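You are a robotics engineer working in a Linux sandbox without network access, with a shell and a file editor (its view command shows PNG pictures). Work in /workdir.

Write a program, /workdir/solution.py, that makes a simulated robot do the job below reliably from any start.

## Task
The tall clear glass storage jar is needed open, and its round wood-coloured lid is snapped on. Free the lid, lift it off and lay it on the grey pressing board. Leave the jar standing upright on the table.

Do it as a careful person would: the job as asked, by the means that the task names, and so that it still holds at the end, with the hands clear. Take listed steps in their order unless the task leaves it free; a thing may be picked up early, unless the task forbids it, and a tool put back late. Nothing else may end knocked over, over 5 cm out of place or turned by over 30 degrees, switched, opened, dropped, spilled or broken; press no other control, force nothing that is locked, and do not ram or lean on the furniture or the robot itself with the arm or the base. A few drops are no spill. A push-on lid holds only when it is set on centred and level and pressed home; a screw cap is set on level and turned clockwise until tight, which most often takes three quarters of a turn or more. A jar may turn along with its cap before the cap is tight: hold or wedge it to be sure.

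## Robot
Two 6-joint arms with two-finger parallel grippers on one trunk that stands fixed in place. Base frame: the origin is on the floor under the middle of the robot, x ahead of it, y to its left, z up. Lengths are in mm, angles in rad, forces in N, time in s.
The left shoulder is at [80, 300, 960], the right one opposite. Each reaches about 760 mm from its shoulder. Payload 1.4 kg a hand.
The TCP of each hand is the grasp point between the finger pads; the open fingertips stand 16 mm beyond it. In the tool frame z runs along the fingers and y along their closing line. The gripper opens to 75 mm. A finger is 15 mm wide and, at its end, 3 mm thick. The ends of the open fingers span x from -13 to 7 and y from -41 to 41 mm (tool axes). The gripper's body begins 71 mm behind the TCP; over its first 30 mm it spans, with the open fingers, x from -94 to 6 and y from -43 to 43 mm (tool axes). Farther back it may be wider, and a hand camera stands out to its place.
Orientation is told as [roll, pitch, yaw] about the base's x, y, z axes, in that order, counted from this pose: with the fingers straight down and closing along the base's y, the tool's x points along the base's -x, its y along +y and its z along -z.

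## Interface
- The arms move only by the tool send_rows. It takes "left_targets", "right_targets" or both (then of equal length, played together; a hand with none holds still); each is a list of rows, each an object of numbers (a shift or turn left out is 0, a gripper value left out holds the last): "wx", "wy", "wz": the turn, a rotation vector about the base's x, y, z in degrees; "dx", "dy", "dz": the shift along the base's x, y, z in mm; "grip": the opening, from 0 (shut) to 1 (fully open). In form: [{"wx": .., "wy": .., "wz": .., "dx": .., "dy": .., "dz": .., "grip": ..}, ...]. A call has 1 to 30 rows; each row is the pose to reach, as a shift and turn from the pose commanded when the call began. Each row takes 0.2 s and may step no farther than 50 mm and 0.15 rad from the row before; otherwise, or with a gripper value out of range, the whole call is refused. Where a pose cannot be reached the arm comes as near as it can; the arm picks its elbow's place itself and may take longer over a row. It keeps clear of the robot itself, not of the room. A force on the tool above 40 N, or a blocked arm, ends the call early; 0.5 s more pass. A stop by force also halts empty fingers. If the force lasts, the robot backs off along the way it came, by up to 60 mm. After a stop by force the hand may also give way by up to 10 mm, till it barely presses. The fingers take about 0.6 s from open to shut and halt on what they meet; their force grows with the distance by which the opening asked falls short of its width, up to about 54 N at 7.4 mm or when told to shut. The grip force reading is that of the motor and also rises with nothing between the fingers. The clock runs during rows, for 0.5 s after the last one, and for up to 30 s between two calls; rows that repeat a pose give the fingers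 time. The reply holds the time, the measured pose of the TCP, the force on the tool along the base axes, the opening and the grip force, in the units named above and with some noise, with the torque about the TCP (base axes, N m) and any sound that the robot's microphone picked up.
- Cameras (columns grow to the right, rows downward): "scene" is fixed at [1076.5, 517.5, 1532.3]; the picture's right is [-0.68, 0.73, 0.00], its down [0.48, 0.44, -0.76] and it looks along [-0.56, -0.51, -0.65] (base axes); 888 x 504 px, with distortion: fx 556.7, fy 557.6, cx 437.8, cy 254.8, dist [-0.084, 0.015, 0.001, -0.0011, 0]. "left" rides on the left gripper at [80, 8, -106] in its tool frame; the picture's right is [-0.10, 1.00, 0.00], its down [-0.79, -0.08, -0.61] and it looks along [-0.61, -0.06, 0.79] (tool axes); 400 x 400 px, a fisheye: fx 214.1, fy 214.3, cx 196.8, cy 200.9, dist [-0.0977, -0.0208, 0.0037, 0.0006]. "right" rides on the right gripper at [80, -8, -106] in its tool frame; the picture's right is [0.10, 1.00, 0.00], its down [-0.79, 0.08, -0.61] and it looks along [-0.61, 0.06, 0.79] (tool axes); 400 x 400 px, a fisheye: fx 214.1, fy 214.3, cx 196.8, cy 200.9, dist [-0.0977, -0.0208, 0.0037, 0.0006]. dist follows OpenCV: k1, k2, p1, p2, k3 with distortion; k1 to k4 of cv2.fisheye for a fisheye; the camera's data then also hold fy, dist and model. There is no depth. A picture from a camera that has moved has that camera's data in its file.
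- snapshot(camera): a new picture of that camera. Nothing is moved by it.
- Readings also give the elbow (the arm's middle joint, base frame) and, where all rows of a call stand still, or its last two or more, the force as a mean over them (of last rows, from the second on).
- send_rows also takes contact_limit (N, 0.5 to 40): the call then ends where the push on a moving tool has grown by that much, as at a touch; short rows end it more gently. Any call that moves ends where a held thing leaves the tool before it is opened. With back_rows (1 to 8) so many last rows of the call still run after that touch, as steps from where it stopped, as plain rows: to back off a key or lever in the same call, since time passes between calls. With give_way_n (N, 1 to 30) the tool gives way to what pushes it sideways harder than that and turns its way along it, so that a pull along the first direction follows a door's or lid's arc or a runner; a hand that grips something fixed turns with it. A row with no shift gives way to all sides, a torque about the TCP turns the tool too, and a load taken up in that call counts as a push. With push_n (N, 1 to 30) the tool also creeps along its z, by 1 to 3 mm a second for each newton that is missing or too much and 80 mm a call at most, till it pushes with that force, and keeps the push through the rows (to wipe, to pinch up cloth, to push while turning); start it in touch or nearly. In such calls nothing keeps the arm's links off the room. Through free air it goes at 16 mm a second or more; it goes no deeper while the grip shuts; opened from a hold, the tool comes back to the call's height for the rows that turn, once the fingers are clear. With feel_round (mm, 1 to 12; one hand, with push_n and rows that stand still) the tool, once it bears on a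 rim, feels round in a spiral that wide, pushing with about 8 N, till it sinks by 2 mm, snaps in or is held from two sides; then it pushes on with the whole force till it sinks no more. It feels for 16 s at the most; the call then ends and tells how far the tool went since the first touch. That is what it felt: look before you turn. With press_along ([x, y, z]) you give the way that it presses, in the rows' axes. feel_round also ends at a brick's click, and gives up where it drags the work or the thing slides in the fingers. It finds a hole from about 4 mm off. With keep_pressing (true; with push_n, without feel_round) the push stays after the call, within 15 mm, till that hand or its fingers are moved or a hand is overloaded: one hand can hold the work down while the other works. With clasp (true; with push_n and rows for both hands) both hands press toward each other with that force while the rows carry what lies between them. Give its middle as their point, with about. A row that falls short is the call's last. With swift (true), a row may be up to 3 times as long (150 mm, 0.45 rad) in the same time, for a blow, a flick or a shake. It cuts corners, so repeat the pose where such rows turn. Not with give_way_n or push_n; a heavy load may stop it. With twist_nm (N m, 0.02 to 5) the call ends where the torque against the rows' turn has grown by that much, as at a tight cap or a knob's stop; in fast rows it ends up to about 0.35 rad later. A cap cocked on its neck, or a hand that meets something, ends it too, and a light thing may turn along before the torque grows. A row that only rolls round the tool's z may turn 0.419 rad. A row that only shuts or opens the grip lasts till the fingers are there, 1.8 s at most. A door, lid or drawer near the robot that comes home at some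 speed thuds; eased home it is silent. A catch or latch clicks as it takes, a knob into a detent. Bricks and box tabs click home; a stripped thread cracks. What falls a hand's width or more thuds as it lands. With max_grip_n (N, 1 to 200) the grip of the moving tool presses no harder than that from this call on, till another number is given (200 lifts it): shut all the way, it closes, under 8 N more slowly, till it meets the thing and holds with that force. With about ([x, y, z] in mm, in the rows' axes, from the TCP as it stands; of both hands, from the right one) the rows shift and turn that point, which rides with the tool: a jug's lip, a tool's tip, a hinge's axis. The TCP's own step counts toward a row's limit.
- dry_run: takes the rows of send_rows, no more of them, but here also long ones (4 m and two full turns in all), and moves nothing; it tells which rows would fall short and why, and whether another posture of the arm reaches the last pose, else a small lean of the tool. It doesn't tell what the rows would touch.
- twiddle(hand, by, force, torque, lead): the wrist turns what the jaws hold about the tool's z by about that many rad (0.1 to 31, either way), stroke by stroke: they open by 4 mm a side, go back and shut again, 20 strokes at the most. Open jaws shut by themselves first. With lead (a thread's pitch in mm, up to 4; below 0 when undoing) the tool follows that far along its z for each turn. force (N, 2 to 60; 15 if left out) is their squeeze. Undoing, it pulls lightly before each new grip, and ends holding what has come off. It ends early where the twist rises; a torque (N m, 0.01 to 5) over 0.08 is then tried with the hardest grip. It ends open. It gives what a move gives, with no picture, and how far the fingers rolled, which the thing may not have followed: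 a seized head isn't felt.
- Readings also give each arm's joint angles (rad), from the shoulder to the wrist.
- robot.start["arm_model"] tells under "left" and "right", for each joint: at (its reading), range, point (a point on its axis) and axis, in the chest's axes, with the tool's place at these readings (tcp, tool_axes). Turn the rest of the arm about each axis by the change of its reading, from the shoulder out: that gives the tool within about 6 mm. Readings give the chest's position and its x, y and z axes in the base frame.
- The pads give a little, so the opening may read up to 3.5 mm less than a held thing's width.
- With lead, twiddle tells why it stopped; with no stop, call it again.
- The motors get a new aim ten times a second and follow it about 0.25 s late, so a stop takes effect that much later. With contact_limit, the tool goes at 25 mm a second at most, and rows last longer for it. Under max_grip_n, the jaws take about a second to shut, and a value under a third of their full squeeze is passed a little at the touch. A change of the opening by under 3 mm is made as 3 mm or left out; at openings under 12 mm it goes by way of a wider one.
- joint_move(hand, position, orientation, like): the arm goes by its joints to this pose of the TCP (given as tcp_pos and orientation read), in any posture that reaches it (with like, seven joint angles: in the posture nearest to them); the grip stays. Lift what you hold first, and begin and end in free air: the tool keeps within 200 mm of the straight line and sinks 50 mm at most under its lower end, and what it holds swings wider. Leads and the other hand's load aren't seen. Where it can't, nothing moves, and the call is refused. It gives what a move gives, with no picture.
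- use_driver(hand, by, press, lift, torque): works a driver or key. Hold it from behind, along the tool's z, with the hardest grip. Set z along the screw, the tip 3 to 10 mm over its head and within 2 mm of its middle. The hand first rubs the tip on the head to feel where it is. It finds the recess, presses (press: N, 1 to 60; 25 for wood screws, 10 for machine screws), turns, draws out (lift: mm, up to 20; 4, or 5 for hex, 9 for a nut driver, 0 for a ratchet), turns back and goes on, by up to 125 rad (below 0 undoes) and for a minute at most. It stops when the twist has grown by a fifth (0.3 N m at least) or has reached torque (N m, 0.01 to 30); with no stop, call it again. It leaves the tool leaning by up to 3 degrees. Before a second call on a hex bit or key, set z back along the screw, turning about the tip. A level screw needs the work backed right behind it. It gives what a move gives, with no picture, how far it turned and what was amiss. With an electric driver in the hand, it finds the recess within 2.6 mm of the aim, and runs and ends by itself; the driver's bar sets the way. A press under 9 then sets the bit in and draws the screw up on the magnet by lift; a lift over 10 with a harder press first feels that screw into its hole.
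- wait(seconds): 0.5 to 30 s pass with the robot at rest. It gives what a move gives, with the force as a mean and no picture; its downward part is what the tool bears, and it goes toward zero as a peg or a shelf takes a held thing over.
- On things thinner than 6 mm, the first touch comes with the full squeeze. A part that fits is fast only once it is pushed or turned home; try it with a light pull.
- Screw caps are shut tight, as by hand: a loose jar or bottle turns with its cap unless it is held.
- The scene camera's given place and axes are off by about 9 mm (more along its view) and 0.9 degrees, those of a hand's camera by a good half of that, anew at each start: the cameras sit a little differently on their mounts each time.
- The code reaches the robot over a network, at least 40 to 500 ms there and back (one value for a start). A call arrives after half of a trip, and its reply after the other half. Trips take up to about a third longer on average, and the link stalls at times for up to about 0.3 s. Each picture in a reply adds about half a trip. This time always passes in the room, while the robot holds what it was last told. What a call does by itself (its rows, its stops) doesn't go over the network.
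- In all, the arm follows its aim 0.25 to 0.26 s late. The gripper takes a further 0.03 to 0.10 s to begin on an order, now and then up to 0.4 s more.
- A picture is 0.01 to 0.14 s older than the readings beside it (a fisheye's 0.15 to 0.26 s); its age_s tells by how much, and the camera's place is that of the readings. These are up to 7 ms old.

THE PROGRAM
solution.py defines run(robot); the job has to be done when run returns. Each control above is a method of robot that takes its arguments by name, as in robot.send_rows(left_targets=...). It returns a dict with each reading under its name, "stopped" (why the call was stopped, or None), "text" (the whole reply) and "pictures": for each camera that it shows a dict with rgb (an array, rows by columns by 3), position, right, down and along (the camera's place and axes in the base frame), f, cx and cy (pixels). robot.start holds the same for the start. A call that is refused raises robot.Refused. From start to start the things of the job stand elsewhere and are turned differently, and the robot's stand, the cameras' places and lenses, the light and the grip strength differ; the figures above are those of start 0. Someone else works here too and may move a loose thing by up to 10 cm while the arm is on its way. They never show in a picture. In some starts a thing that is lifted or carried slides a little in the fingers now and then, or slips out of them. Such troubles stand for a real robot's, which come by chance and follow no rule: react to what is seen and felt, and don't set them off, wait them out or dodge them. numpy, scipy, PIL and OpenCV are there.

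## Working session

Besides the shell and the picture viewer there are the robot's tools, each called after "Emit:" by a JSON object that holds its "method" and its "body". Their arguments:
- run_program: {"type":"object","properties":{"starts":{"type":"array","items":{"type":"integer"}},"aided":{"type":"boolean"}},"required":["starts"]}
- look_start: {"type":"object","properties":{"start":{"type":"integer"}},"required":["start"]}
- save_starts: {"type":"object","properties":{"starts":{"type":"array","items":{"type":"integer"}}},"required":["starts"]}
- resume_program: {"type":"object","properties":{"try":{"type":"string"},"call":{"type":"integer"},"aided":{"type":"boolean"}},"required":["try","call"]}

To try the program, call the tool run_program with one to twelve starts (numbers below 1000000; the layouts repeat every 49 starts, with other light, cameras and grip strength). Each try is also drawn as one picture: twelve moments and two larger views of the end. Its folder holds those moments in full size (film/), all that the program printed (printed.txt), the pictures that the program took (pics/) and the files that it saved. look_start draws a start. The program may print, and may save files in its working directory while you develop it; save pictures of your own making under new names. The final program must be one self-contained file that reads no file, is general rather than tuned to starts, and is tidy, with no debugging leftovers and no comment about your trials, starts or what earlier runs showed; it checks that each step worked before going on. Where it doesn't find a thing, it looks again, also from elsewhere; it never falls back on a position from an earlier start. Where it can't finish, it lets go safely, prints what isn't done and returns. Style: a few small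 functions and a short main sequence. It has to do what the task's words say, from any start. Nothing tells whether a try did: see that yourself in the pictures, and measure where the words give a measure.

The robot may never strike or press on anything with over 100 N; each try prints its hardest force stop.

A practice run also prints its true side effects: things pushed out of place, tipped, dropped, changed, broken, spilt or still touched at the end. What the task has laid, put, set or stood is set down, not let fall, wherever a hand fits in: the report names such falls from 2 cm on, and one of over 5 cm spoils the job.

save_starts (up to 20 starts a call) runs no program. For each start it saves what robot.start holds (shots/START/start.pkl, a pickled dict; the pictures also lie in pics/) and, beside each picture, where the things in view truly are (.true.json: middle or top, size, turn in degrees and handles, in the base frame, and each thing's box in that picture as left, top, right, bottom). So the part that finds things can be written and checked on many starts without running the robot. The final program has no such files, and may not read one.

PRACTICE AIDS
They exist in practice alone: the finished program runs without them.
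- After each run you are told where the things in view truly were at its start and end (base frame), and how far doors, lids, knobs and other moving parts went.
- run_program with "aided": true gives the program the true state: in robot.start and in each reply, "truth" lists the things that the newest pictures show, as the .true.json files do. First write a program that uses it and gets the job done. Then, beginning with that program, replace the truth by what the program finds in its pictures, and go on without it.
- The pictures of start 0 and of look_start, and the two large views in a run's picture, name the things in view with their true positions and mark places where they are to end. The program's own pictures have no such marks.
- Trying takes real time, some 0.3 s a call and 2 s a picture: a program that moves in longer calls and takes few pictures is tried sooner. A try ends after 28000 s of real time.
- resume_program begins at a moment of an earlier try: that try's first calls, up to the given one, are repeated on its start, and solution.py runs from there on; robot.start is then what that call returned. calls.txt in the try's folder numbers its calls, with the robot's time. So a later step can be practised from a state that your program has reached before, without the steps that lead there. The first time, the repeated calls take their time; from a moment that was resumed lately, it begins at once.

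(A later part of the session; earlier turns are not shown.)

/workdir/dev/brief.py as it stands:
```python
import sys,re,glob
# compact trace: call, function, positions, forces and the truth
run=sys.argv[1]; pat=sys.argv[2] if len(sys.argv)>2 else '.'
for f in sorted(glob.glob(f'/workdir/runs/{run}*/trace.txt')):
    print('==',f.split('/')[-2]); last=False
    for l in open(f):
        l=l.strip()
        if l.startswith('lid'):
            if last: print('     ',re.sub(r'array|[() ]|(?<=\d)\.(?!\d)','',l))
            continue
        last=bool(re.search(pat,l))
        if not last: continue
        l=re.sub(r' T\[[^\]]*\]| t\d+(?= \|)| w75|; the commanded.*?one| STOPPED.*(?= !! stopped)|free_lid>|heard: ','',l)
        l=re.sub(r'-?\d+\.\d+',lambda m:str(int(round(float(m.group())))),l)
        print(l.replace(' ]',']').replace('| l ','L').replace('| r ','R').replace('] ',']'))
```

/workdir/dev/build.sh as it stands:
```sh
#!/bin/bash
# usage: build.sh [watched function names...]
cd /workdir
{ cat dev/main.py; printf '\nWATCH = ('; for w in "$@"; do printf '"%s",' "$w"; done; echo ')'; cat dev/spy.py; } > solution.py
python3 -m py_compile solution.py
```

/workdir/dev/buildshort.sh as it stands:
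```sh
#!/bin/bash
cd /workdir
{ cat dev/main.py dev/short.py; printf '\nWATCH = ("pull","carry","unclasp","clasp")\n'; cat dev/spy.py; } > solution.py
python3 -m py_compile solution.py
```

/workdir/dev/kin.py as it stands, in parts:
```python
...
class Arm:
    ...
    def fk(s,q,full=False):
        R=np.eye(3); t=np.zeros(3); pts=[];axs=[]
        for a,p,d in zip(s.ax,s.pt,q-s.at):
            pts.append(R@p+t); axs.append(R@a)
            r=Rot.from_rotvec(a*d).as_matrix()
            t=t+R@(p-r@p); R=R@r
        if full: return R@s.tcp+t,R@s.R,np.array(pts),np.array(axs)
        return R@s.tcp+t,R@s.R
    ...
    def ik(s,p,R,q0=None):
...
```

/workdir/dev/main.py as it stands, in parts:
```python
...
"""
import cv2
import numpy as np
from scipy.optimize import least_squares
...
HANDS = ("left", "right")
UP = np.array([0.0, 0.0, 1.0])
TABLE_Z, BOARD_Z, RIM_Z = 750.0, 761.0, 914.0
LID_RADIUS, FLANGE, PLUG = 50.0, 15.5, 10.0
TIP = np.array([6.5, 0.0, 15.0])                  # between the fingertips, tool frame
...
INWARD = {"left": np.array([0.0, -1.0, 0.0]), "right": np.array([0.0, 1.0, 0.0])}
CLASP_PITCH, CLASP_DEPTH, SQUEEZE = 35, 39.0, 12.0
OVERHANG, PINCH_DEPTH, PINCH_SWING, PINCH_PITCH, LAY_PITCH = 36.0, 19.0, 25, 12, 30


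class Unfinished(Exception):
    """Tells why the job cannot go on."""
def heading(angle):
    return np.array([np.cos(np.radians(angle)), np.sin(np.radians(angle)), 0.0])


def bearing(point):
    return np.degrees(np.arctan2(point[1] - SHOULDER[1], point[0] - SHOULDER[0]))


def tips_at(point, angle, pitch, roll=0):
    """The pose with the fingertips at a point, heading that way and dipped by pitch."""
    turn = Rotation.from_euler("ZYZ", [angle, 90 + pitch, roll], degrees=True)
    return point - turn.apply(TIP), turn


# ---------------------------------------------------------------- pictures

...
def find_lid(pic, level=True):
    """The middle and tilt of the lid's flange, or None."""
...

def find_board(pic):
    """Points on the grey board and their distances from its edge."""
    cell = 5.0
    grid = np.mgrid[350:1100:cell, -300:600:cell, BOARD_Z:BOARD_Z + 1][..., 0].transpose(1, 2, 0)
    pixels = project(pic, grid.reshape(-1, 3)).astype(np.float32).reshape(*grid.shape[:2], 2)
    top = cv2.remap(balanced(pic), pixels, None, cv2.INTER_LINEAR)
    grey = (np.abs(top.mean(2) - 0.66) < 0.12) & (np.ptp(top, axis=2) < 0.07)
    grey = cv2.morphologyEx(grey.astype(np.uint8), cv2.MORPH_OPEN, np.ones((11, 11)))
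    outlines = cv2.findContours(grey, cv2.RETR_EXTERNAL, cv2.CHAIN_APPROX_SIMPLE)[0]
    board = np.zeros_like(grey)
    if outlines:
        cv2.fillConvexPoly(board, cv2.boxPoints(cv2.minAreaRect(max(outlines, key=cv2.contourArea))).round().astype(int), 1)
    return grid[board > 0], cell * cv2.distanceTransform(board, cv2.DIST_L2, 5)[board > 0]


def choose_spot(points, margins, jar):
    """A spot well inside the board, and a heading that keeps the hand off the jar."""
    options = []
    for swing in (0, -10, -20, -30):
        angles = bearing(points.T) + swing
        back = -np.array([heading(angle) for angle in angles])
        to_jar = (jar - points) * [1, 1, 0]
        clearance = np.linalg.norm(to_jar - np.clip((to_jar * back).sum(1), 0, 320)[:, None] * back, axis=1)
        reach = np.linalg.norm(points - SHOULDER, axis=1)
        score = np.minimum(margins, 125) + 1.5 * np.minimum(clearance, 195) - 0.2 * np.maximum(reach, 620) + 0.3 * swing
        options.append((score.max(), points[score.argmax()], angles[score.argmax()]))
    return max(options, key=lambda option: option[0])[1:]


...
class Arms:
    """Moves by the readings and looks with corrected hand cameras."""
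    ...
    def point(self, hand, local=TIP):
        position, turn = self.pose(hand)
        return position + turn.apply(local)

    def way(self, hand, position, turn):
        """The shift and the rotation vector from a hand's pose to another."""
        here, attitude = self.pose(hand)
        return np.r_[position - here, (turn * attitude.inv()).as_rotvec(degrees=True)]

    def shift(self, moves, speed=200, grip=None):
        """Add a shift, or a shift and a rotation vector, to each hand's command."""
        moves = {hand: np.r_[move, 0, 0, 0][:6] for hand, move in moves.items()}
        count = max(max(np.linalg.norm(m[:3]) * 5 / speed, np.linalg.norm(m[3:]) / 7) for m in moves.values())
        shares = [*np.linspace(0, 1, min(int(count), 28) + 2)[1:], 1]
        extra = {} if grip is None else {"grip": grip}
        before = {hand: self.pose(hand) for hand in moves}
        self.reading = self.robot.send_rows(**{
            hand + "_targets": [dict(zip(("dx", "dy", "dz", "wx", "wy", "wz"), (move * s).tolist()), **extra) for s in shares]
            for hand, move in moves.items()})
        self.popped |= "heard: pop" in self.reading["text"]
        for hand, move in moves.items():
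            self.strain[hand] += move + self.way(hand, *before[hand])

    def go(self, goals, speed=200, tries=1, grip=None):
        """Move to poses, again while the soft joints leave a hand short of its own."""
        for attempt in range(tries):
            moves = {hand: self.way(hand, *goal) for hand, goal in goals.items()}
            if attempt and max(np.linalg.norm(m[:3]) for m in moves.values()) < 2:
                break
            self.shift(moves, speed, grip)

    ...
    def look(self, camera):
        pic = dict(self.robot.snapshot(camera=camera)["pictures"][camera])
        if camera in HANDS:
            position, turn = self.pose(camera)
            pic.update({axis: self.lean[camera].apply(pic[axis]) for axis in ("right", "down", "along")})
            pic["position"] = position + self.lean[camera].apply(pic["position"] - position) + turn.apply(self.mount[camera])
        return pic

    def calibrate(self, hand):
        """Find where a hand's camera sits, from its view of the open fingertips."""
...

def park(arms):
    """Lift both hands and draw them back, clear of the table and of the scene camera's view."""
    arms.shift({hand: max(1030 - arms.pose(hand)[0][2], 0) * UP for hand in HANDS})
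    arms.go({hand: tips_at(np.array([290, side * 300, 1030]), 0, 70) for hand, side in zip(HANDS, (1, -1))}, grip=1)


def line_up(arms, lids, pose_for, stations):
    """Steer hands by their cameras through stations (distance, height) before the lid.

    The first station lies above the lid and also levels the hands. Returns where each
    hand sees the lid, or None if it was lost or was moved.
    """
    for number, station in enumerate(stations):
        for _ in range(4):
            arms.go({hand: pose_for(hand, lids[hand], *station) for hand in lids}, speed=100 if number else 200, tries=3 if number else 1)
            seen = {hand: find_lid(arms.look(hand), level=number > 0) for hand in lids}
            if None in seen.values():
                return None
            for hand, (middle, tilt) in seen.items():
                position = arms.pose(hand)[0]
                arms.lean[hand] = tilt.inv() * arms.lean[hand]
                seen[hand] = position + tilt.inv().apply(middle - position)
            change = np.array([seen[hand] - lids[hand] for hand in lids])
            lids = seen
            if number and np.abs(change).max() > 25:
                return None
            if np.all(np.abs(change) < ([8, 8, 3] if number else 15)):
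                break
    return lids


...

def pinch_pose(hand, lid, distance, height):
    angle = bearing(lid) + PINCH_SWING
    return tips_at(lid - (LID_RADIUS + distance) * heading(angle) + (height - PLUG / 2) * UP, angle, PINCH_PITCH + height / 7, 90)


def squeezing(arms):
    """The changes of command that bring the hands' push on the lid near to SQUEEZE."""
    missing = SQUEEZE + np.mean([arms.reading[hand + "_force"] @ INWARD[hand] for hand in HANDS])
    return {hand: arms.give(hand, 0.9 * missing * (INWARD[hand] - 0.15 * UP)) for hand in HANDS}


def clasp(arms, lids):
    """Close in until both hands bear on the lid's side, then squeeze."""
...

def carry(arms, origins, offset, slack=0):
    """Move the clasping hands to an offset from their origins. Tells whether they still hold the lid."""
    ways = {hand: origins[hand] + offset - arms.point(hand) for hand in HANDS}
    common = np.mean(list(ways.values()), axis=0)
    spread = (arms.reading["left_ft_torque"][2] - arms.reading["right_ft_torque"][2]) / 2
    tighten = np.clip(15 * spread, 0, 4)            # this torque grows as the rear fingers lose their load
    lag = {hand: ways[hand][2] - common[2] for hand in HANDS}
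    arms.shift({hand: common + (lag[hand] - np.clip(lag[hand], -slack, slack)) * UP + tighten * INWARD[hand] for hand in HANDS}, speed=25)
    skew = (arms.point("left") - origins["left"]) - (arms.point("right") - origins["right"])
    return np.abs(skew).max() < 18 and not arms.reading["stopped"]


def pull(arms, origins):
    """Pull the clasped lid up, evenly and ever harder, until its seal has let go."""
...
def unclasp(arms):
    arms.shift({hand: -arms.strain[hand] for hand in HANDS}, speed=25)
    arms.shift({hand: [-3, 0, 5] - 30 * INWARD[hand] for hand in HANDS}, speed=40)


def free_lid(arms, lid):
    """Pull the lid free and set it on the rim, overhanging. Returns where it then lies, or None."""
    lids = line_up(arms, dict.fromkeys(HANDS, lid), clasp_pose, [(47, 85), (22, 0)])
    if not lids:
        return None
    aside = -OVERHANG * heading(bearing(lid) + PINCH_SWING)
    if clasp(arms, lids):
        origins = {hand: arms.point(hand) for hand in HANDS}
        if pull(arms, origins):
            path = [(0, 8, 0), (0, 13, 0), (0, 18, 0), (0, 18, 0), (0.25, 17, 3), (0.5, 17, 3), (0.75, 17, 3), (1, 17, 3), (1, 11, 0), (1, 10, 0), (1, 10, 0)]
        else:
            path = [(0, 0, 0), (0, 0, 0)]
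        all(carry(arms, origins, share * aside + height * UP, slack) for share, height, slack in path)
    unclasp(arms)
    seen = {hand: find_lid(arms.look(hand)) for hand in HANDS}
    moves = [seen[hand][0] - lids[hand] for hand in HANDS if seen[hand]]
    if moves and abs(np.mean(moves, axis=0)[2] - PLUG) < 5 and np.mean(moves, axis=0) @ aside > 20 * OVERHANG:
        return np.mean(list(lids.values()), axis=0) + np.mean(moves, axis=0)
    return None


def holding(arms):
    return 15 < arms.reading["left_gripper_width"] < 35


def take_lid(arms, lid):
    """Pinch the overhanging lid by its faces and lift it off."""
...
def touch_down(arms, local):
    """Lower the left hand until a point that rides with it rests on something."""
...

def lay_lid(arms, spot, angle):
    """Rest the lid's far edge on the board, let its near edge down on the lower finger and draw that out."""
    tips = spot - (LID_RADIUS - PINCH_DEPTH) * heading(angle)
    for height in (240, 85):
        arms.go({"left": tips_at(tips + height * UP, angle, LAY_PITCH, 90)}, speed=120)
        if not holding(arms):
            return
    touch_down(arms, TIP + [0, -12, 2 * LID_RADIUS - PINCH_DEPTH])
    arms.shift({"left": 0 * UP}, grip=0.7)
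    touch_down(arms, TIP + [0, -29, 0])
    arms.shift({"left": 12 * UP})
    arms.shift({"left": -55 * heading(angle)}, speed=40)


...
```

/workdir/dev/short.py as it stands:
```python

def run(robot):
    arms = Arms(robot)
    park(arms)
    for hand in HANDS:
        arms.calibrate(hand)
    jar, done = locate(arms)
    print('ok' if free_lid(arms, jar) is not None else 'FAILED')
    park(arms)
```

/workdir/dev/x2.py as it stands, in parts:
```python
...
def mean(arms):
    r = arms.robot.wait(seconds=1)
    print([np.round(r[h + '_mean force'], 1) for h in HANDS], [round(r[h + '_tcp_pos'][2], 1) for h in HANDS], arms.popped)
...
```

Emit:
{"method": "run_program", "body": {"starts": [113,21,70,30,37,40,46,5], "aided": true}}

```text
start 113: the program ran to its end; ended at 55 s after 55 calls; force stops 0; side effects: none; picture: runs/026_start113/film.png
truly, at the start (base frame, mm): glass storage jar middle [351.0, -100.0, 832.0], turned 167.0 degrees; pressing board top [669.0, 70.0, 761.0], turned 174.0 degrees; lid middle [351.0, -100.0, 917.0], turned 167.0 degrees
truly, at the end (base frame, mm): glass storage jar middle [352.0, -100.0, 832.0], turned 167.0 degrees; pressing board top [669.0, 70.0, 761.0], turned 174.0 degrees; lid middle [324.0, -82.0, 927.0], turned 168.0 degrees
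ok

start 21: the program ran to its end; ended at 41 s after 45 calls; force stops 0; side effects: none; picture: runs/026_start21/film.png
truly, at the start (base frame, mm): glass storage jar middle [458.0, -180.0, 832.0], turned 179.0 degrees; pressing board top [800.0, 71.0, 761.0], turned 83.0 degrees; lid middle [458.0, -180.0, 917.0], turned 179.0 degrees
truly, at the end (base frame, mm): glass storage jar middle [458.0, -178.0, 832.0], turned 177.0 degrees; pressing board top [800.0, 71.0, 761.0], turned 83.0 degrees; lid middle [457.0, -180.0, 918.0], turned -180.0 degrees
truly, parts that move: accessory drawer slides from 0 (shut) to 56 (open) mm: 0 at the start, 0 to 0 on the way, 0 at the end
FAILED

start 70: the program ran to its end; ended at 61 s after 59 calls; force stops 0; side effects: none; picture: runs/026_start70/film.png
truly, at the start (base frame, mm): glass storage jar middle [458.0, -180.0, 832.0], turned 179.0 degrees; pressing board top [800.0, 71.0, 761.0], turned 83.0 degrees; lid middle [458.0, -180.0, 917.0], turned 179.0 degrees
truly, at the end (base frame, mm): glass storage jar middle [462.0, -180.0, 832.0], turned 180.0 degrees; pressing board top [800.0, 71.0, 761.0], turned 83.0 degrees; lid middle [431.0, -165.0, 927.0], turned 178.0 degrees
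truly, parts that move: accessory drawer slides from 0 (shut) to 56 (open) mm: 0 at the start, 0 to 0 on the way, 0 at the end
ok

start 30: the program ran to its end; ended at 62 s after 60 calls; force stops 0; side effects: none; picture: runs/026_start30/film.png
truly, at the start (base frame, mm): glass storage jar middle [456.0, -155.0, 832.0], turned -108.0 degrees; pressing board top [646.0, 147.0, 761.0], turned -4.0 degrees; lid middle [456.0, -155.0, 917.0], turned -108.0 degrees
truly, at the end (base frame, mm): glass storage jar middle [459.0, -156.0, 832.0], turned -107.0 degrees; pressing board top [646.0, 147.0, 761.0], turned -4.0 degrees; lid middle [425.0, -142.0, 927.0], turned -109.0 degrees
truly, parts that move: accessory drawer slides from 0 (shut) to 56 (open) mm: 0 at the start, 0 to 0 on the way, 0 at the end; presser foot slides from 0 (shut) to 9 (open) mm: 1 at the start, 1 to 1 on the way, 1 at the end
ok

start 37: the program ran to its end; ended at 44 s after 47 calls; force stops 0; side effects: none; picture: runs/026_start37/film.png
truly, at the start (base frame, mm): glass storage jar middle [460.0, -156.0, 832.0], turned -26.0 degrees; pressing board top [744.0, 96.0, 761.0], turned 82.0 degrees; lid middle [460.0, -156.0, 917.0], turned -26.0 degrees
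truly, at the end (base frame, mm): glass storage jar middle [461.0, -156.0, 832.0], turned -25.0 degrees; pressing board top [744.0, 96.0, 761.0], turned 82.0 degrees; lid middle [454.0, -154.0, 924.0], turned -27.0 degrees
truly, parts that move: accessory drawer slides from 0 (shut) to 56 (open) mm: 0 at the start, 0 to 0 on the way, 0 at the end; presser foot slides from 0 (shut) to 9 (open) mm: 1 at the start, 1 to 1 on the way, 1 at the end
FAILED

start 40: the program ran to its end; ended at 53 s after 61 calls; force stops 0; side effects: none; picture: runs/026_start40/film.png
truly, at the start (base frame, mm): glass storage jar middle [341.0, -120.0, 832.0], turned 50.0 degrees; pressing board top [678.0, 58.0, 761.0], turned -98.0 degrees; lid middle [341.0, -120.0, 917.0], turned 50.0 degrees
truly, at the end (base frame, mm): glass storage jar middle [341.0, -119.0, 832.0], turned 49.0 degrees; pressing board top [678.0, 58.0, 761.0], turned -98.0 degrees; lid middle [315.0, -103.0, 927.0], turned 49.0 degrees
truly, parts that move: accessory drawer slides from 0 (shut) to 56 (open) mm: 0 at the start, 0 to 0 on the way, 0 at the end
ok

start 46: the program ran to its end; ended at 69 s after 57 calls; force stops 0; side effects: none; picture: runs/026_start46/film.png
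truly, at the start (base frame, mm): glass storage jar middle [547.0, -122.0, 832.0], turned 111.0 degrees; pressing board top [760.0, 160.0, 761.0], turned -90.0 degrees; lid middle [547.0, -122.0, 917.0], turned 111.0 degrees
truly, at the end (base frame, mm): glass storage jar middle [547.0, -121.0, 832.0], turned 111.0 degrees; pressing board top [760.0, 160.0, 761.0], turned -90.0 degrees; lid middle [517.0, -107.0, 927.0], turned 112.0 degrees
truly, parts that move: accessory drawer slides from 0 (shut) to 56 (open) mm: 0 at the start, 0 to 0 on the way, 0 at the end; presser foot slides from 0 (shut) to 9 (open) mm: 1 at the start, 1 to 1 on the way, 1 at the end
ok

start 5: the program ran to its end; ended at 69 s after 60 calls; force stops 0; side effects: none; picture: runs/026_start5/film.png
truly, at the start (base frame, mm): glass storage jar middle [575.0, 111.0, 832.0], turned 61.0 degrees; pressing board top [810.0, 160.0, 761.0], turned -90.0 degrees; lid middle [575.0, 111.0, 917.0], turned 61.0 degrees
truly, at the end (base frame, mm): glass storage jar middle [573.0, 111.0, 832.0], turned 60.0 degrees; pressing board top [810.0, 160.0, 761.0], turned -90.0 degrees; lid middle [540.0, 108.0, 927.0], turned 60.0 degrees
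truly, parts that move: iron heat dial turns from 0 (shut) to 270 (open) degrees: 0 at the start, 0 to 0 on the way, 0 at the end
ok
```

```bash
cd /workdir && python3 dev/sq.py 026 | sed 's/-0 /0 /g'; python3 dev/strain.py 026
```

```text
start113 F 12 11P 8 8 7 7 7 6 7 7 6 8 10 | dz 0 0 1 -2 -4 -3 -4 -3 -4 -3 -3 0 1 | T -3 0 0 -2 2 4 -4 3 -6 -1 6 9 2 | gap 0 1 | tilt 1 1 1 2 3 3 4 3 3 3 3 1 1
start21 F 11 10 9P 10 9 9 10 5 | dz 0 0 0 1 0 -1 -1 -23 | T 0 4 6 4 1 2 -3 17 | gap -4 1 | tilt 1 1 2 2 2 2 2 18
start30 F 11 8 8P 10 9 8 9 7 7 7 7 8 7 7 | dz 0 0 0 0 0 0 0 -1 -2 -1 -1 -1 -1 -1 | T -6 0 -2 -4 0 -6 -6 -7 -9 -10 -4 -6 -12 -5 | gap 0 1 | tilt 1 1 1 2 2 2 2 2 2 2 2 1 1 1
start37 F 11 11 11P 10 9 10 10 8 6 | dz 0 1 1 1 0 -1 -1 -6 -19 | T -5 -6 -7 -2 13 -4 -6 -6 28 | gap -5 0 | tilt 1 1 1 1 1 2 3 6 17
start40 F 13 8 8P 9 8 8 8 7 6 7 7 8 7 9 | dz 0 0 0 0 0 0 -2 -3 -2 -3 -3 -2 -1 0 | T -10 2 10 -2 -2 -7 -6 -11 2 -2 2 0 8 2 | gap 0 1 | tilt 1 1 1 2 2 2 2 3 2 2 2 1 1 1
start46 F 10 12P 11 10 11 9 7 7 8 7 8 9 10 | dz 0 0 0 1 1 0 -3 -14 -15 -14 -12 -4 -2 | T -5 2 -5 -11 -10 -2 0 1 -6 -2 3 10 0 | gap -1 1 | tilt 1 1 2 2 2 2 3 11 12 12 11 6 5
start5 F 11 12 11P 10 10 11 11 7 7 7 8 8 8 8 | dz 0 0 -1 0 -1 -1 -1 0 0 1 1 1 0 0 | T -1 2 5 -2 -1 -3 -4 0 -5 0 -2 -4 -6 -5 | gap 0 1 | tilt 0 1 1 1 1 1 1 2 2 2 2 2 1 1
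start70 F 9 9 10P 10 9 9 11 7 7 7 5 9 11 12 | dz 0 0 0 1 1 0 0 -6 -11 -11 -9 -8 -3 1 | T 8 12 -1 0 4 2 6 3 0 -6 4 3 15 5 | gap -2 1 | tilt 1 1 1 1 1 1 1 6 9 9 8 7 4 1
026_start113 52 32 left [ -1. -31.  41.] 10.0 [ 27. -32. -31. -87. -61.   5.]
026_start21 52 36 left [-17. -32.  38.] 9.0 [ 39. -41.   5. -93. -71.   7.]
026_start30 49 35 left [ -9. -35.  33.] 9.0 [ 40.  -6. -28. -94. -55.  12.]
026_start37 52 38 left [-16. -35.  35.] 10.0 [  42.  -35.    6. -105.  -86.    2.]
026_start40 49 52 left [ -6. -39.  28.] 10.0 [  34.    0.  -23. -122.  -76.   15.]
026_start46 65 48 left [-24. -50.  33.] 11.0 [  62.  -32.   -1.  -81. -119.   26.]
026_start5 54 41 left [-20. -45.  24.] 10.0 [  57.  -36.   13.  -13. -131.   19.]
026_start70 60 50 left [-11. -44.  39.] 12.0 [  43.  -10.  -26. -132.  -87.   13.]
```

```bash
cd /workdir && cat > dev/band.py <<'E'
import sys; sys.path.insert(0,'/workdir/dev')
from kin import *
import glob
np.set_printoptions(precision=0,suppress=True,linewidth=200)
def pose(r,h): return np.array(r[h+'_tcp_pos'],float),Rot.from_euler('xyz',r[h+'_orientation'])*Rot.from_euler('y',np.pi)
def series(f):
    log=pickle.load(open(f,'rb')); cmd={h:pose(log[0],h) for h in('left','right')}; prev=log[0]; out=[]
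    for i,r in enumerate(log):
        if r.get('call')!='send_rows': continue
        if r['stopped']: break
        for h in cmd:
            if h+'_targets' in r['kw']:
                w=r['kw'][h+'_targets'][-1]
                cmd[h]=(cmd[h][0]+[w['dx'],w['dy'],w['dz']],Rot.from_rotvec([w['wx'],w['wy'],w['wz']],degrees=True)*cmd[h][1])
                p,R=pose(r,h); e=cmd[h][0]-p; A=Arm(h,log[0]); q=np.array(r[h+'_joint angles'])[A.idx]
                P,Q=A.fk(q); qc,_=A.ik(P+e,(cmd[h][1]*R.inv()).as_matrix()@Q,q)
                out.append((i,h,'>'.join(s.split(':')[0] for s in r['stack']),(qc-q)*1000,(q-np.array(prev[h+'_joint angles'])[A.idx])*1000,q,A))
        prev=r
    return out
if __name__=='__main__':
  if len(sys.argv)>2:
    for i,h,st,e,dq,q,A in series(f'/workdir/runs/{sys.argv[1]}/log.pkl'):
        if h==sys.argv[2] and i>=int(sys.argv[3]) and 'park' not in st: print(i,st.split('>')[-1][:5],'e',e.astype(int),'dq',dq.astype(int))
  else:
   for f in sorted(glob.glob(f'/workdir/runs/{sys.argv[1]}*/log.pkl')):
    o=[x for x in series(f) if ('line_up' in x[2] or 'park' in x[2])]
    s=f.split('/')[-2]
    for h in ('left','right'):
        s+=' '+h[0]
        for j in range(6):
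            up=[x[3][j] for x in o if x[1]==h and x[4][j]>8]; dn=[x[3][j] for x in o if x[1]==h and x[4][j]<-8]
            s+=' %.0f'%(np.median(up)-np.median(dn)) if up and dn else ' -'
    print(s)
E
python3 dev/band.py 021 2>/dev/null;  python3 dev/band.py 026_start37 left 19;  python3 dev/band.py 026_start37 right 24
```

```text
021_start107 l 8 21 9 5 9 9 r 8 18 19 16 9 17
021_start108 l 9 16 14 12 4 10 r 7 11 9 7 16 6
021_start109 l 4 15 16 10 11 11 r 10 12 12 10 11 19
021_start110 l 9 16 18 13 14 11 r 8 15 17 11 10 6
021_start111 l 13 9 16 14 19 15 r 9 13 19 9 19 13
021_start112 l 3 12 9 10 11 8 r 11 10 19 13 11 10
021_start113 l 17 5 12 13 8 13 r 11 11 13 6 11 11
021_start114 l 7 6 20 14 12 10 r 7 -31 18 7 19 11
021_start115 l 10 16 13 17 4 8 r 5 11 19 12 16 9
021_start116 l 9 7 19 15 14 3 r 7 11 20 17 11 8
021_start117 l 6 7 13 9 13 10 r 0 -21 35 16 15 9
021_start118 l 5 18 10 12 18 7 r 8 10 10 12 9 5
19 go e [  4  10 -13  -1   5   1] dq [  7   6 -16  11   6   2]
20 go e [  5  11  -6 -25   4   6] dq [  4   5 -16  20   5   2]
21 go e [ 10  16  -8 -44   1   9] dq [ 0  3 -5  0  2  3]
22 clasp e [  37   24  -19 -107  -52   13] dq [ 3  4 -4 -4  0 11]
24 pull e [ 36  10 -29 -93 -56  12] dq [  0   2 -14  20   4   0]
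26 pull e [ 36   2 -34 -92 -57  11] dq [  0   0 -21  38   3   0]
28 carry e [ 36   3 -35 -96 -61  11] dq [  0   1 -16  15   2   1]
30 carry e [  38    1  -30 -103  -62    8] dq [  0  -1 -23  27   2   4]
32 carry e [  43    1  -30 -106  -57   11] dq [  2   0 -24  26   2   2]
34 carry e [  44   -1  -27 -106  -60    8] dq [ 0  0  0 -1  2  1]
36 carry e [  43  -16   -8 -116  -61    3] dq [ 12 -20  47 -20  11  12]
38 carry e [  41  -21   -6 -108  -84    5] dq [  7 -37  58 -33  26   1]
40 uncla e [ 4  5  0 -9 -3  4] dq [ 0  2  4  0 16  2]
42 uncla e [ -6 -14   9 -11 -15  -8] dq [-35 -66  95  -5 -25 -20]
24 pull e [  45    3  -17   12 -113    5] dq [1 0 0 0 0 0]
26 pull e [  42   -1  -15   10 -115    3] dq [  1  -2 -14  23   0   0]
28 carry e [  40   -4  -17   13 -114    7] dq [  0   0 -16  17   0  -5]
30 carry e [  38  -11   -9   10 -116   11] dq [ -1  -2 -23  29   2  -7]
32 carry e [  41   -9  -12   17 -116   17] dq [  1 -10  -8  12   2  -2]
34 carry e [  41  -13   -4   14 -116   17] dq [ 0 -4  0 -2  0  0]
36 carry e [  43  -11    4    0 -122   28] dq [  7 -36  42 -14   8   6]
38 carry e [  41    2   17   15 -112   11] dq [ 20 -53  32 -46   0  49]
40 uncla e [ 4  3 -1 -4 -4  0] dq [ 2  1  0 -5 18  3]
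42 uncla e [ -1   7 -10   5  -4   0] dq [ -83    0  -28  114  -44 -120]
```

```bash
cd /workdir && python3 - <<'E'
s=open('dev/main.py').read()
s=s.replace('def carry(arms, origins, offset, slack=0):','def carry(arms, origins, offset):')
s=s.replace('''    lag = {hand: ways[hand][2] - common[2] for hand in HANDS}
    arms.shift({hand: common + (lag[hand] - np.clip(lag[hand], -slack, slack)) * UP + tighten * INWARD[hand] for hand in HANDS}, speed=25)
''','''    arms.shift({hand: [*common[:2], ways[hand][2]] + tighten * INWARD[hand] for hand in HANDS}, speed=250)
''')
s=s.replace('''[(0, 8, 0), (0, 13, 0), (0, 18, 0), (0, 18, 0), (0.25, 17, 3), (0.5, 17, 3), (0.75, 17, 3), (1, 17, 3), (1, 11, 0), (1, 10, 0), (1, 10, 0)]''','''[(0, 8), (0, 13), (0, 18), (0, 18), (1.1, 17), (1, 11), (1, 10), (1, 10)]''')
s=s.replace("[(0, 0, 0), (0, 0, 0)]","[(0, 0), (0, 0)]").replace("height * UP, slack) for share, height, slack in","height * UP) for share, height in").replace(".max() < 18 and",".max() < 25 and")
open('dev/main.py','w').write(s)
E
dev/buildshort.sh
```

```text
(no output)
```

Emit:
{"method": "run_program", "body": {"starts": [21,70,37,46,5,113], "aided": true}}

```text
start 21: the program ran to its end; ended at 42 s after 49 calls; force stops 0; side effects: none; picture: runs/027_start21/film.png
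truly, at the start (base frame, mm): glass storage jar middle [458.0, -180.0, 832.0], turned 179.0 degrees; pressing board top [800.0, 71.0, 761.0], turned 83.0 degrees; lid middle [458.0, -180.0, 917.0], turned 179.0 degrees
truly, at the end (base frame, mm): glass storage jar middle [459.0, -178.0, 832.0], turned 176.0 degrees; pressing board top [800.0, 71.0, 761.0], turned 83.0 degrees; lid middle [431.0, -164.0, 927.0], turned 177.0 degrees
truly, parts that move: accessory drawer slides from 0 (shut) to 56 (open) mm: 0 at the start, 0 to 0 on the way, 0 at the end
ok

start 70: the program ran to its end; ended at 56 s after 55 calls; force stops 0; side effects: none; picture: runs/027_start70/film.png
truly, at the start (base frame, mm): glass storage jar middle [458.0, -180.0, 832.0], turned 179.0 degrees; pressing board top [800.0, 71.0, 761.0], turned 83.0 degrees; lid middle [458.0, -180.0, 917.0], turned 179.0 degrees
truly, at the end (base frame, mm): glass storage jar middle [461.0, -179.0, 832.0], turned 179.0 degrees; pressing board top [800.0, 71.0, 761.0], turned 83.0 degrees; lid middle [430.0, -161.0, 927.0], turned 178.0 degrees
truly, parts that move: accessory drawer slides from 0 (shut) to 56 (open) mm: 0 at the start, 0 to 0 on the way, 0 at the end
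ok

start 37: the program ran to its end; ended at 45 s after 50 calls; force stops 0; side effects: none; picture: runs/027_start37/film.png
truly, at the start (base frame, mm): glass storage jar middle [460.0, -156.0, 832.0], turned -26.0 degrees; pressing board top [744.0, 96.0, 761.0], turned 82.0 degrees; lid middle [460.0, -156.0, 917.0], turned -26.0 degrees
truly, at the end (base frame, mm): glass storage jar middle [461.0, -157.0, 832.0], turned -26.0 degrees; pressing board top [744.0, 96.0, 761.0], turned 82.0 degrees; lid middle [429.0, -143.0, 927.0], turned -25.0 degrees
truly, parts that move: accessory drawer slides from 0 (shut) to 56 (open) mm: 0 at the start, 0 to 0 on the way, 0 at the end; presser foot slides from 0 (shut) to 9 (open) mm: 1 at the start, 1 to 1 on the way, 1 at the end
ok

start 46: the program ran to its end; ended at 58 s after 50 calls; force stops 0; side effects: none; picture: runs/027_start46/film.png
truly, at the start (base frame, mm): glass storage jar middle [547.0, -122.0, 832.0], turned 111.0 degrees; pressing board top [760.0, 160.0, 761.0], turned -90.0 degrees; lid middle [547.0, -122.0, 917.0], turned 111.0 degrees
truly, at the end (base frame, mm): glass storage jar middle [548.0, -121.0, 832.0], turned 111.0 degrees; pressing board top [760.0, 160.0, 761.0], turned -90.0 degrees; lid middle [515.0, -109.0, 927.0], turned 111.0 degrees
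truly, parts that move: accessory drawer slides from 0 (shut) to 56 (open) mm: 0 at the start, 0 to 0 on the way, 0 at the end; presser foot slides from 0 (shut) to 9 (open) mm: 1 at the start, 1 to 1 on the way, 1 at the end
ok

start 5: the program ran to its end; ended at 61 s after 52 calls; force stops 0; side effects: none; picture: runs/027_start5/film.png
truly, at the start (base frame, mm): glass storage jar middle [575.0, 111.0, 832.0], turned 61.0 degrees; pressing board top [810.0, 160.0, 761.0], turned -90.0 degrees; lid middle [575.0, 111.0, 917.0], turned 61.0 degrees
truly, at the end (base frame, mm): glass storage jar middle [576.0, 110.0, 832.0], turned 60.0 degrees; pressing board top [810.0, 160.0, 761.0], turned -90.0 degrees; lid middle [543.0, 104.0, 927.0], turned 60.0 degrees
truly, parts that move: iron heat dial turns from 0 (shut) to 270 (open) degrees: 0 at the start, 0 to 0 on the way, 0 at the end
ok

start 113: the program ran to its end; ended at 51 s after 51 calls; force stops 0; side effects: none; picture: runs/027_start113/film.png
truly, at the start (base frame, mm): glass storage jar middle [351.0, -100.0, 832.0], turned 167.0 degrees; pressing board top [669.0, 70.0, 761.0], turned 174.0 degrees; lid middle [351.0, -100.0, 917.0], turned 167.0 degrees
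truly, at the end (base frame, mm): glass storage jar middle [352.0, -99.0, 832.0], turned 166.0 degrees; pressing board top [669.0, 70.0, 761.0], turned 174.0 degrees; lid middle [326.0, -83.0, 927.0], turned 167.0 degrees
ok
```

```bash
cd /workdir && python3 dev/sq.py 027 | sed 's/-0 /0 /g'; python3 dev/brief.py 027_start21 'carry|unclasp' | cut -c1-150; python3 dev/brief.py 027_start46 'carry|unclasp' | cut -c1-150
```

```text
start113 F 14 12 11P 11 10 9 9 7 10 11 11 | dz 0 0 0 0 0 0 1 1 0 0 0 | T -6 -4 6 -3 1 -2 -4 16 1 0 2 | gap 0 2 | tilt 1 1 1 2 2 2 2 2 1 1 1
start21 F 11 11P 9 8 9 9 8 7 7 8 | dz 0 -1 -1 -1 -1 -2 -9 -6 -4 -1 | T 2 2 2 5 0 4 -2 5 8 6 | gap -2 1 | tilt 1 1 1 1 2 3 7 5 3 2
start37 F 11 11 10P 10 9 9 10 7 9 9 10 | dz 0 0 1 0 0 -1 -1 -4 -4 -4 -2 | T 2 2 2 -1 2 3 2 -4 -6 -1 7 | gap 0 1 | tilt 1 1 1 1 1 2 2 4 4 4 2
start46 F 9 11P 11 11 11 10 8 9 9 10 | dz 0 0 0 0 0 0 -1 -1 -1 -1 | T 2 -2 -2 -1 -5 0 -6 -9 -2 -2 | gap 0 1 | tilt 1 1 1 1 1 1 1 1 1 1
start5 F 12 10P 12 11 11 11 7 9 9 9 | dz 0 -1 0 0 0 0 1 1 2 2 | T 6 3 2 6 -2 -3 -7 -10 -8 -8 | gap -1 0 | tilt 1 1 2 2 2 2 3 3 3 3
start70 F 11 8 9P 10 10 10 9 8 8 9 10 | dz 0 0 -1 -1 -2 -1 -1 -3 -3 -2 -1 | T 3 8 10 4 6 -5 -1 -4 -3 -2 6 | gap -1 0 | tilt 1 2 2 3 3 3 3 3 3 3 1
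== 027_start21
26 <genexpr>>carry Ld[0 -1 6]p[436 -144 953]F[-5 12 -1]Rd[0 -1 6]p[443 -220 938]F[-1 -6 -3]=> gla[460 -178 832]t0 lid[462 -178 922]t1
28 <genexpr>>carry Ld[1 -2 8]p[437 -144 960]F[-4 10 -2]Rd[1 -1 8]p[444 -221 945]F[0 -6 -4]=> gla[460 -178 832]t0 lid[463 -178 929]t1
30 <genexpr>>carry Ld[0 -2 6]p[438 -144 966]F[-4 12 -2]Rd[0 0 6]p[444 -221 951]F[0 -6 -3]=> gla[460 -178 832]t0 lid[464 -178 935]t2
32 <genexpr>>carry Ld[-1 -1 1]p[438 -145 965]F[-4 13 -1]Rd[-1 -1 0]p[445 -222 952]F[-2 -6 -3]=> gla[460 -178 832]t0 lid[464 -179 935]t3
34 <genexpr>>carry Ld[-37 17 0]p[405 -131 960]F[6 5 1]Rd[-37 18 -2]p[412 -205 953]F[3 -10 0]=> gla[460 -178 832]t0 lid[431 -164 932]t7
36 <genexpr>>carry Ld[-1 0 0]p[404 -130 958]F[6 4 1]Rd[-1 0 -9]p[412 -204 949]F[3 -10 2]=> gla[460 -178 832]t0 lid[431 -163 929]t5
38 <genexpr>>carry Ld[0 -1 0]p[404 -130 958]F[5 4 2]Rd[0 0 -6]p[411 -205 946]F[2 -9 2]=> gla[460 -178 832]t0 lid[431 -163 928]t3
40 <genexpr>>carry Ld[0 -2 1]p[404 -130 958]F[5 6 0]Rd[0 1 -3]p[411 -204 944]F[2 -10 4]=> gla[459 -178 832]t0 lid[431 -163 927]t2
42 unclasp Ld[18 34 -36]p[405 -128 956]F[-2 4 -1]Rd[17 -29 -6]p[412 -208 943]F[-3 -1 0]=> gla[459 -178 832]t0 lid[432 -163 927]t2
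44 unclasp Ld[-3 30 5]p[399 -104 954]F[3 -4 0]Rd[-3 -30 5]p[409 -233 948]F[-4 1 -1]=> gla[459 -178 832]t0 lid[431 -164 927]t0
== 027_start46
27 <genexpr>>carry Ld[0 0 5]p[534 -78 925]F[-6 12 0]Rd[0 0 5]p[528 -160 936]F[-2 -10 -3]=> gla[548 -121 832]t0 lid[548 -120 920]t1
29 <genexpr>>carry Ld[1 -1 10]p[535 -78 934]F[-7 14 -2]Rd[1 -1 10]p[530 -160 944]F[0 -8 -3]=> gla[548 -121 832]t0 lid[550 -120 929]t1
31 <genexpr>>carry Ld[0 -1 6]p[535 -78 939]F[-7 13 -2]Rd[0 -1 6]p[530 -160 949]F[0 -8 -4]=> gla[548 -121 832]t0 lid[550 -120 933]t1
33 <genexpr>>carry Ld[0 -1 1]p[535 -78 939]F[-3 12 -1]Rd[0 -1 1]p[530 -160 950]F[2 -9 -4]=> gla[548 -121 832]t0 lid[550 -120 934]t1
35 <genexpr>>carry Ld[-38 12 0]p[498 -67 940]F[8 6 2]Rd[-38 12 -0]p[494 -149 952]F[9 -11 0]=> gla[548 -121 832]t0 lid[514 -110 935]t1
37 <genexpr>>carry Ld[2 -0 -7]p[499 -67 938]F[3 8 1]Rd[2 -0 -8]p[494 -148 949]F[4 -10 2]=> gla[548 -121 832]t0 lid[514 -109 933]t1
39 <genexpr>>carry Ld[2 0 -6]p[499 -67 935]F[0 9 2]Rd[2 0 -7]p[494 -148 947]F[0 -10 1]=> gla[548 -121 832]t0 lid[514 -109 931]t1
41 <genexpr>>carry Ld[1 0 -3]p[500 -67 932]F[-2 12 2]Rd[1 0 -4]p[495 -148 943]F[-1 -9 1]=> gla[548 -121 832]t0 lid[515 -109 927]t1
43 unclasp Ld[14 41 -16]p[502 -64 930]F[-2 2 0]Rd[11 -38 -18]p[496 -151 940]F[-1 -2 0]=> gla[548 -121 832]t0 lid[516 -109 927]t0
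45 unclasp Ld[-3 30 5]p[496 -41 928]F[7 -4 0]Rd[-3 -30 5]p[491 -175 937]F[0 1 -1]=> gla[548 -121 832]t0 lid[515 -109 927]t0
```

```bash
cd /workdir && cp dev/main.py dev/main_v4.py && python3 - <<'E'
s=open('dev/main.py').read()

# pictures
s=s.replace('''def find_board(pic):
    """Points on the grey board and their distances from its edge."""''','''def sight_lid(pic):
    """The flange's middle, on the line of sight at the height of the jar or of the board, or None."""
    found = find_lid(pic) or find_lid(pic, level=False)
    if found:
        ray = found[0] - pic["position"]
        height = (RIM_Z if found[0][2] > 870 else BOARD_Z + PLUG) + FLANGE / 2
        return pic["position"] + ray * (height - pic["position"][2]) / ray[2]


def find_board(pic):
    """Points on the grey board and their distances from its edge, or None."""''')
s=s.replace('''    board = np.zeros_like(grey)
    if outlines:
        cv2.fillConvexPoly(board, cv2.boxPoints(cv2.minAreaRect(max(outlines, key=cv2.contourArea))).round().astype(int), 1)
    return grid[board > 0], cell * cv2.distanceTransform(board, cv2.DIST_L2, 5)[board > 0]
''','''    for box in map(cv2.minAreaRect, sorted(outlines, key=cv2.contourArea, reverse=True)):
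        if 170 < cell * min(box[1]) and cell * max(box[1]) < 450:
            board = cv2.fillConvexPoly(np.zeros_like(grey), cv2.boxPoints(box).round().astype(int), 1)
            return grid[board > 0], cell * cv2.distanceTransform(board, cv2.DIST_L2, 5)[board > 0]


def margin(board, point):
    """How far a point lies inside the board's edge."""
    points, margins = board
    return margins[np.linalg.norm(points - point, axis=1).argmin()]
''')
s=s.replace('''def choose_spot(points, margins, jar):
    """A spot well inside the board, and a heading that keeps the hand off the jar."""
''','''def choose_spot(board, jar):
    """A spot well inside the board, and a heading that keeps the hand off the jar."""
    points, margins = board
''')
s=s.replace('''        self.popped |= "heard: pop" in self.reading["text"]
''','''        for sound in re.findall(r"\\b(pop|snap)\\b", self.reading["text"]):
            self.popped = sound == "pop"
''').replace("import cv2\n","import re\n\nimport cv2\n")
s=s.replace('''            self.strain[hand] += move + self.way(hand, *before[hand])
''','''            self.strain[hand] += move + self.way(hand, *before[hand])
            self.strain[hand] *= not self.reading["stopped"]
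''')
s=s.replace('''def park(arms):''','''def park(arms, ahead=290, apart=300):''').replace("np.array([290, side * 300, 1030])","np.array([ahead, side * apart, 1030])")
s=s.replace('''def line_up(arms''','''def search(arms, find, name):
    """Look for a thing with each camera in turn, and then again with the hands elsewhere."""
    for lookout in ((), (400, 170), (300, 420)):
        if lookout:
            park(arms, *lookout)
        for camera in ("scene", *HANDS):
            found = find(arms.look(camera))
            if found is not None:
                return found
    raise Unfinished(f"the {name} is not in sight")


def line_up(arms''')
s=s.replace('''def pinch_pose(hand, lid, distance, height):
    angle = bearing(lid) + PINCH_SWING
''','''def pinch_pose(hand, lid, distance, height):
    angle = bearing(lid) + PINCH_SWING
''')
a=s.index('def free_lid'); b=s.index('def holding')
s=s[:a]+'''def free_lid(arms, lid):
    """Pull the lid free and set it on the rim, overhanging. Tells whether it then lies so."""
    lids = line_up(arms, dict.fromkeys(HANDS, lid), clasp_pose, [(47, 85), (22, 0)])
    if not lids:
        return False
    aside = -heading(bearing(lid) + PINCH_SWING)
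    carried = False
    if clasp(arms, lids):
        origins = {hand: arms.point(hand) for hand in HANDS}
        if pull(arms, origins):
            carried = all(carry(arms, origins, out * aside + up * UP) for out, up in RIM_PATH)
        else:
            carry(arms, origins, 0 * UP)
    unclasp(arms)
    seen = {hand: find_lid(arms.look(hand)) for hand in HANDS}
    moves = [(seen[hand][0] - lids[hand]) @ aside for hand in HANDS if seen[hand]]
    return np.mean(moves) > OVERHANG / 2 if moves else carried


'''+s[b:]
a=s.index('def lay_lid')
s=s[:a]+'''def bring_lid(arms, board, jar):
    """Carry the lid to the board, as long as it is held. Returns the board as last seen."""
    for height in (240, 240, 85):
        spot, angle = choose_spot(board, jar)
        if holding(arms):
            arms.go({"left": tips_at(spot - (LID_RADIUS - PINCH_DEPTH) * heading(angle) + height * UP, angle, LAY_PITCH, 90)}, speed=120)
    return board


def lay_lid(arms):
    """Rest the lid's far edge on the board, let its near edge down on the lower finger and draw that out."""
    touch_down(arms, TIP + [0, -12, 2 * LID_RADIUS - PINCH_DEPTH])
    arms.shift({"left": 0 * UP}, grip=0.7)
    touch_down(arms, TIP + [0, -29, 0])
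    arms.shift({"left": 12 * UP})
    arms.shift({"left": arms.pose("left")[1].apply([0, 0, -63]) * [1, 1, 0]}, speed=40)


def open_jar(arms):
    """Take the next step that the lid's place calls for, until it lies on the board."""
    overhangs, board = False, search(arms, find_board, "board")
    lid = search(arms, sight_lid, "lid")
    for _ in range(8):
        if lid[2] < RIM_Z:
            if margin(board, lid) < LID_RADIUS - 10:
                raise Unfinished("the lid lies beside the board")
            return
        ahead = heading(bearing(lid) + PINCH_SWING)
        if not overhangs:
            overhangs = free_lid(arms, lid)
        else:
            board = search(arms, find_board, "board")
            if take_lid(arms, lid):
                board = bring_lid(arms, board, lid + OVERHANG * ahead)
            if holding(arms):
                lay_lid(arms)
        park(arms)
        before, lid = lid, search(arms, sight_lid, "lid")
        overhangs = overhangs and (lid - before) @ ahead < OVERHANG / 2
    raise Unfinished("the lid is still on the jar")


def run(robot):
    arms = Arms(robot)
    try:
        park(arms)
        for hand in HANDS:
            arms.calibrate(hand)
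        open_jar(arms)
        print("The jar is open and its lid lies on the board.")
    except (Unfinished, robot.Refused) as why:
        print(f"The lid has not been laid on the board: {why}.")
        if holding(arms):
            lay_lid(arms)
        park(arms)
'''
s=s.replace('''OVERHANG, PINCH_DEPTH, PINCH_SWING, PINCH_PITCH, LAY_PITCH = 36.0, 19.0, 25, 12, 30
''','''OVERHANG, PINCH_DEPTH, PINCH_SWING, PINCH_PITCH, LAY_PITCH = 37.0, 19.0, 25, 12, 30
RIM_PATH = [(0, 8), (0, 13), (0, 18), (0, 18), (OVERHANG + 4, 17)] + 3 * [(OVERHANG, PLUG)]     # (out, up)
''')
open('dev/main.py','w').write(s)
E
cat > dev/handtest.py <<'E'
import sys; sys.path.insert(0,'/workdir/dev')
import pickle, glob, numpy as np, cv2, json
from main import *
np.set_printoptions(precision=0,suppress=True,linewidth=200)
for f in sorted(glob.glob('/workdir/runs/020*/log.pkl')+glob.glob('/workdir/runs/026*/log.pkl')+glob.glob('/workdir/runs/025*/log.pkl')):
    log=pickle.load(open(f,'rb')); s=f.split('/')[-2]
    T={t['name']:t for i in (3,4,5) for t in log[i]['truth']}
    for i in (5,3,4):
        (c,p),=log[i]['pictures'].items()
        l=sight_lid(p); b=find_board(p)
        s+=f" | {c[0]} lid {None if l is None else (l-T['lid']['centre'])[:3].astype(int)} b {None if b is None else ((b[0].mean(0)-T['pressing board']['top'])[:2].astype(int),len(b[0]))}"
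    print(' '.join(s.replace('array','').replace('(','').replace(')','').split()))
E
python3 dev/handtest.py
```

```text
020_start0 | s lid [-24 -18 4] b [-15, -12], 4761 | l lid [30 -2 4] b [-43, 96], 1769 | r lid None b None
020_start1 | s lid [ 8 -3 4] b [13, -3], 4819 | l lid [ 6 -22 4] b [33, 87], 2457 | r lid [9 5 4] b None
020_start2 | s lid [-39 20 4] b [-31, 16], 4894 | l lid None b [56, 65], 3705 | r lid [53 28 4] b [37, -3], 4838
020_start3 | s lid [8 8 4] b [10, 13], 4761 | l lid [ 39 -22 4] b [40, 88], 2816 | r lid [63 -3 4] b None
020_start4 | s lid [ 1 25 4] b [ 1, 12], 4540 | l lid [-13 13 4] b [-40, 67], 2756 | r lid [-53 -40 4] b None
020_start5 | s lid [-19 13 4] b [-5, 10], 4977 | l lid None b [80, 60], 2967 | r lid [ -1 -15 4] b None
020_start7 | s lid [11 5 4] b [7, 5], 4714 | l lid [-26 4 4] b [-76, -6], 3491 | r lid [ -1 -14 4] b None
020_start8 | s lid [ 2 11 4] b [ 4, 23], 5107 | l lid [ 28 -25 4] b None | r lid [-13 9 4] b None
025_start0 | s lid [-24 -18 4] b [-15, -12], 4761 | l lid [30 -2 4] b [-43, 96], 1769 | r lid None b None
025_start113 | s lid [-6 0 4] b [ 1, -3], 4821 | l lid [-2 9 4] b [-19, 10], 4160 | r lid [ 3 11 4] b [36, 30], 4745
025_start114 | s lid [-40 27 4] b [-14, 22], 5103 | l lid [-42 33 4] b None | r lid [32 9 4] b None
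025_start117 | s lid [-22 -7 4] b [-17, -2], 4902 | l lid [ 21 -13 4] b [15, -5], 4507 | r lid [-35 -13 4] b None
025_start21 | s lid [-1 -7 4] b [ -5, -11], 4505 | l lid [ 72 -65 4] b [90, 84], 3237 | r lid [28 3 4] b [-7, 99], 1764
025_start35 | s lid [10 -2 4] b [ 0, -5], 4530 | l lid [ 5 -9 4] b None | r lid [ 8 -8 4] b None
025_start5 | s lid [-19 13 4] b [-5, 10], 4977 | l lid None b [80, 60], 2967 | r lid [ -1 -15 4] b None
026_start113 | s lid [-6 0 4] b [ 1, -3], 4821 | l lid [-2 10 4] b [-19, 10], 4160 | r lid [ 3 11 4] b [18, 30], 4680
026_start21 | s lid [-1 -7 4] b [ -5, -11], 4505 | l lid [ 72 -67 4] b [68, 86], 2835 | r lid [28 4 4] b None
026_start30 | s lid [ 3 12 4] b [ 1, 10], 4656 | l lid [ 40 -65 4] b [ 67, -14], 5834 | r lid None b [41, 43], 5460
026_start37 | s lid [9 1 4] b [11, 6], 4930 | l lid [ 45 -21 4] b [ 11, 114], 2035 | r lid [-33 -6 4] b None
026_start40 | s lid [18 23 4] b [ 1, 17], 4387 | l lid [-36 60 4] b [-68, 23], 3396 | r lid [44 11 4] b None
026_start46 | s lid [-28 -14 4] b [-17, 2], 5104 | l lid [-73 49 4] b [-77, 65], 2266 | r lid None b None
026_start5 | s lid [-19 13 4] b [-5, 10], 4977 | l lid None b [80, 60], 2967 | r lid [ -1 -15 4] b None
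026_start70 | s lid [22 16 4] b [24, 12], 4681 | l lid [ 87 -65 4] b [101, 93], 3215 | r lid None b None
```

```bash
cd /workdir && python3 - <<'E'
s=open('dev/main.py').read()
a=s.index('def sight_lid'); b=s.index('def find_board')
s=s[:a]+'''def sight_lid(pic):
    """The flange's middle, put at the height that it has on the jar or on the board, or None."""
    found = find_lid(pic) or find_lid(pic, level=False)
    if found:
        lid = found[0]
        height = (RIM_Z if lid[2] > 870 else BOARD_Z + PLUG) + FLANGE / 2
        way = UP if pic["model"] == "fisheye" else lid - pic["position"]     # from afar the distance is unsure
        return lid + way * (height - lid[2]) / way[2]


'''+s[b:]
a=s.index('def bring_lid'); b=s.index('def lay_lid')
s=s[:a]+'''def bring_lid(arms, board, jar):
    """Carry the lid to just over the board, minding a board that has moved. Returns the board as last seen."""
    spot, angle = choose_spot(board, jar)
    arms.go({"left": lay_pose(spot, angle, 240)}, speed=120)
    seen = find_board(arms.look("scene"))
    if seen and margin(seen, spot) < margin(board, spot) - 25:
        board = seen
        spot, angle = choose_spot(board, jar)
        arms.go({"left": lay_pose(spot, angle, 240)}, speed=120)
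    if holding(arms):
        arms.go({"left": lay_pose(spot, angle, 85)}, speed=120)
    return board


'''+s[b:]
s=s.replace('''def squeezing(''','''def lay_pose(spot, angle, height):
    return tips_at(spot - (LID_RADIUS - PINCH_DEPTH) * heading(angle) + height * UP, angle, LAY_PITCH, 90)


def squeezing(''')
open('dev/main.py','w').write(s)
E
python3 dev/handtest.py | sed -E 's/ b [^|]*//g' | head -12; dev/build.sh
```

```text
020_start0 | s lid [-24 -18 4]| l lid [ 9 27 4]| r lid None
020_start1 | s lid [ 8 -3 4]| l lid [-14 6 4]| r lid [ 0 -4 4]
020_start2 | s lid [-39 20 4]| l lid None| r lid [ 19 -15 4]
020_start3 | s lid [8 8 4]| l lid [9 1 4]| r lid [ 44 -20 4]
020_start4 | s lid [ 1 25 4]| l lid [-11 11 4]| r lid [-35 -10 4]
020_start5 | s lid [-19 13 4]| l lid None| r lid [ 3 -9 4]
020_start7 | s lid [11 5 4]| l lid [-18 -7 4]| r lid [ 2 -9 4]
020_start8 | s lid [ 2 11 4]| l lid [ 9 -6 4]| r lid [-19 1 4]
025_start0 | s lid [-24 -18 4]| l lid [ 9 27 4]| r lid None
025_start113 | s lid [-6 0 4]| l lid [-5 18 4]| r lid [-4 1 4]
025_start114 | s lid [-40 27 4]| l lid [-16 3 4]| r lid [21 -8 4]
025_start117 | s lid [-22 -7 4]| l lid [16 -7 4]| r lid [-32 -8 4]
```

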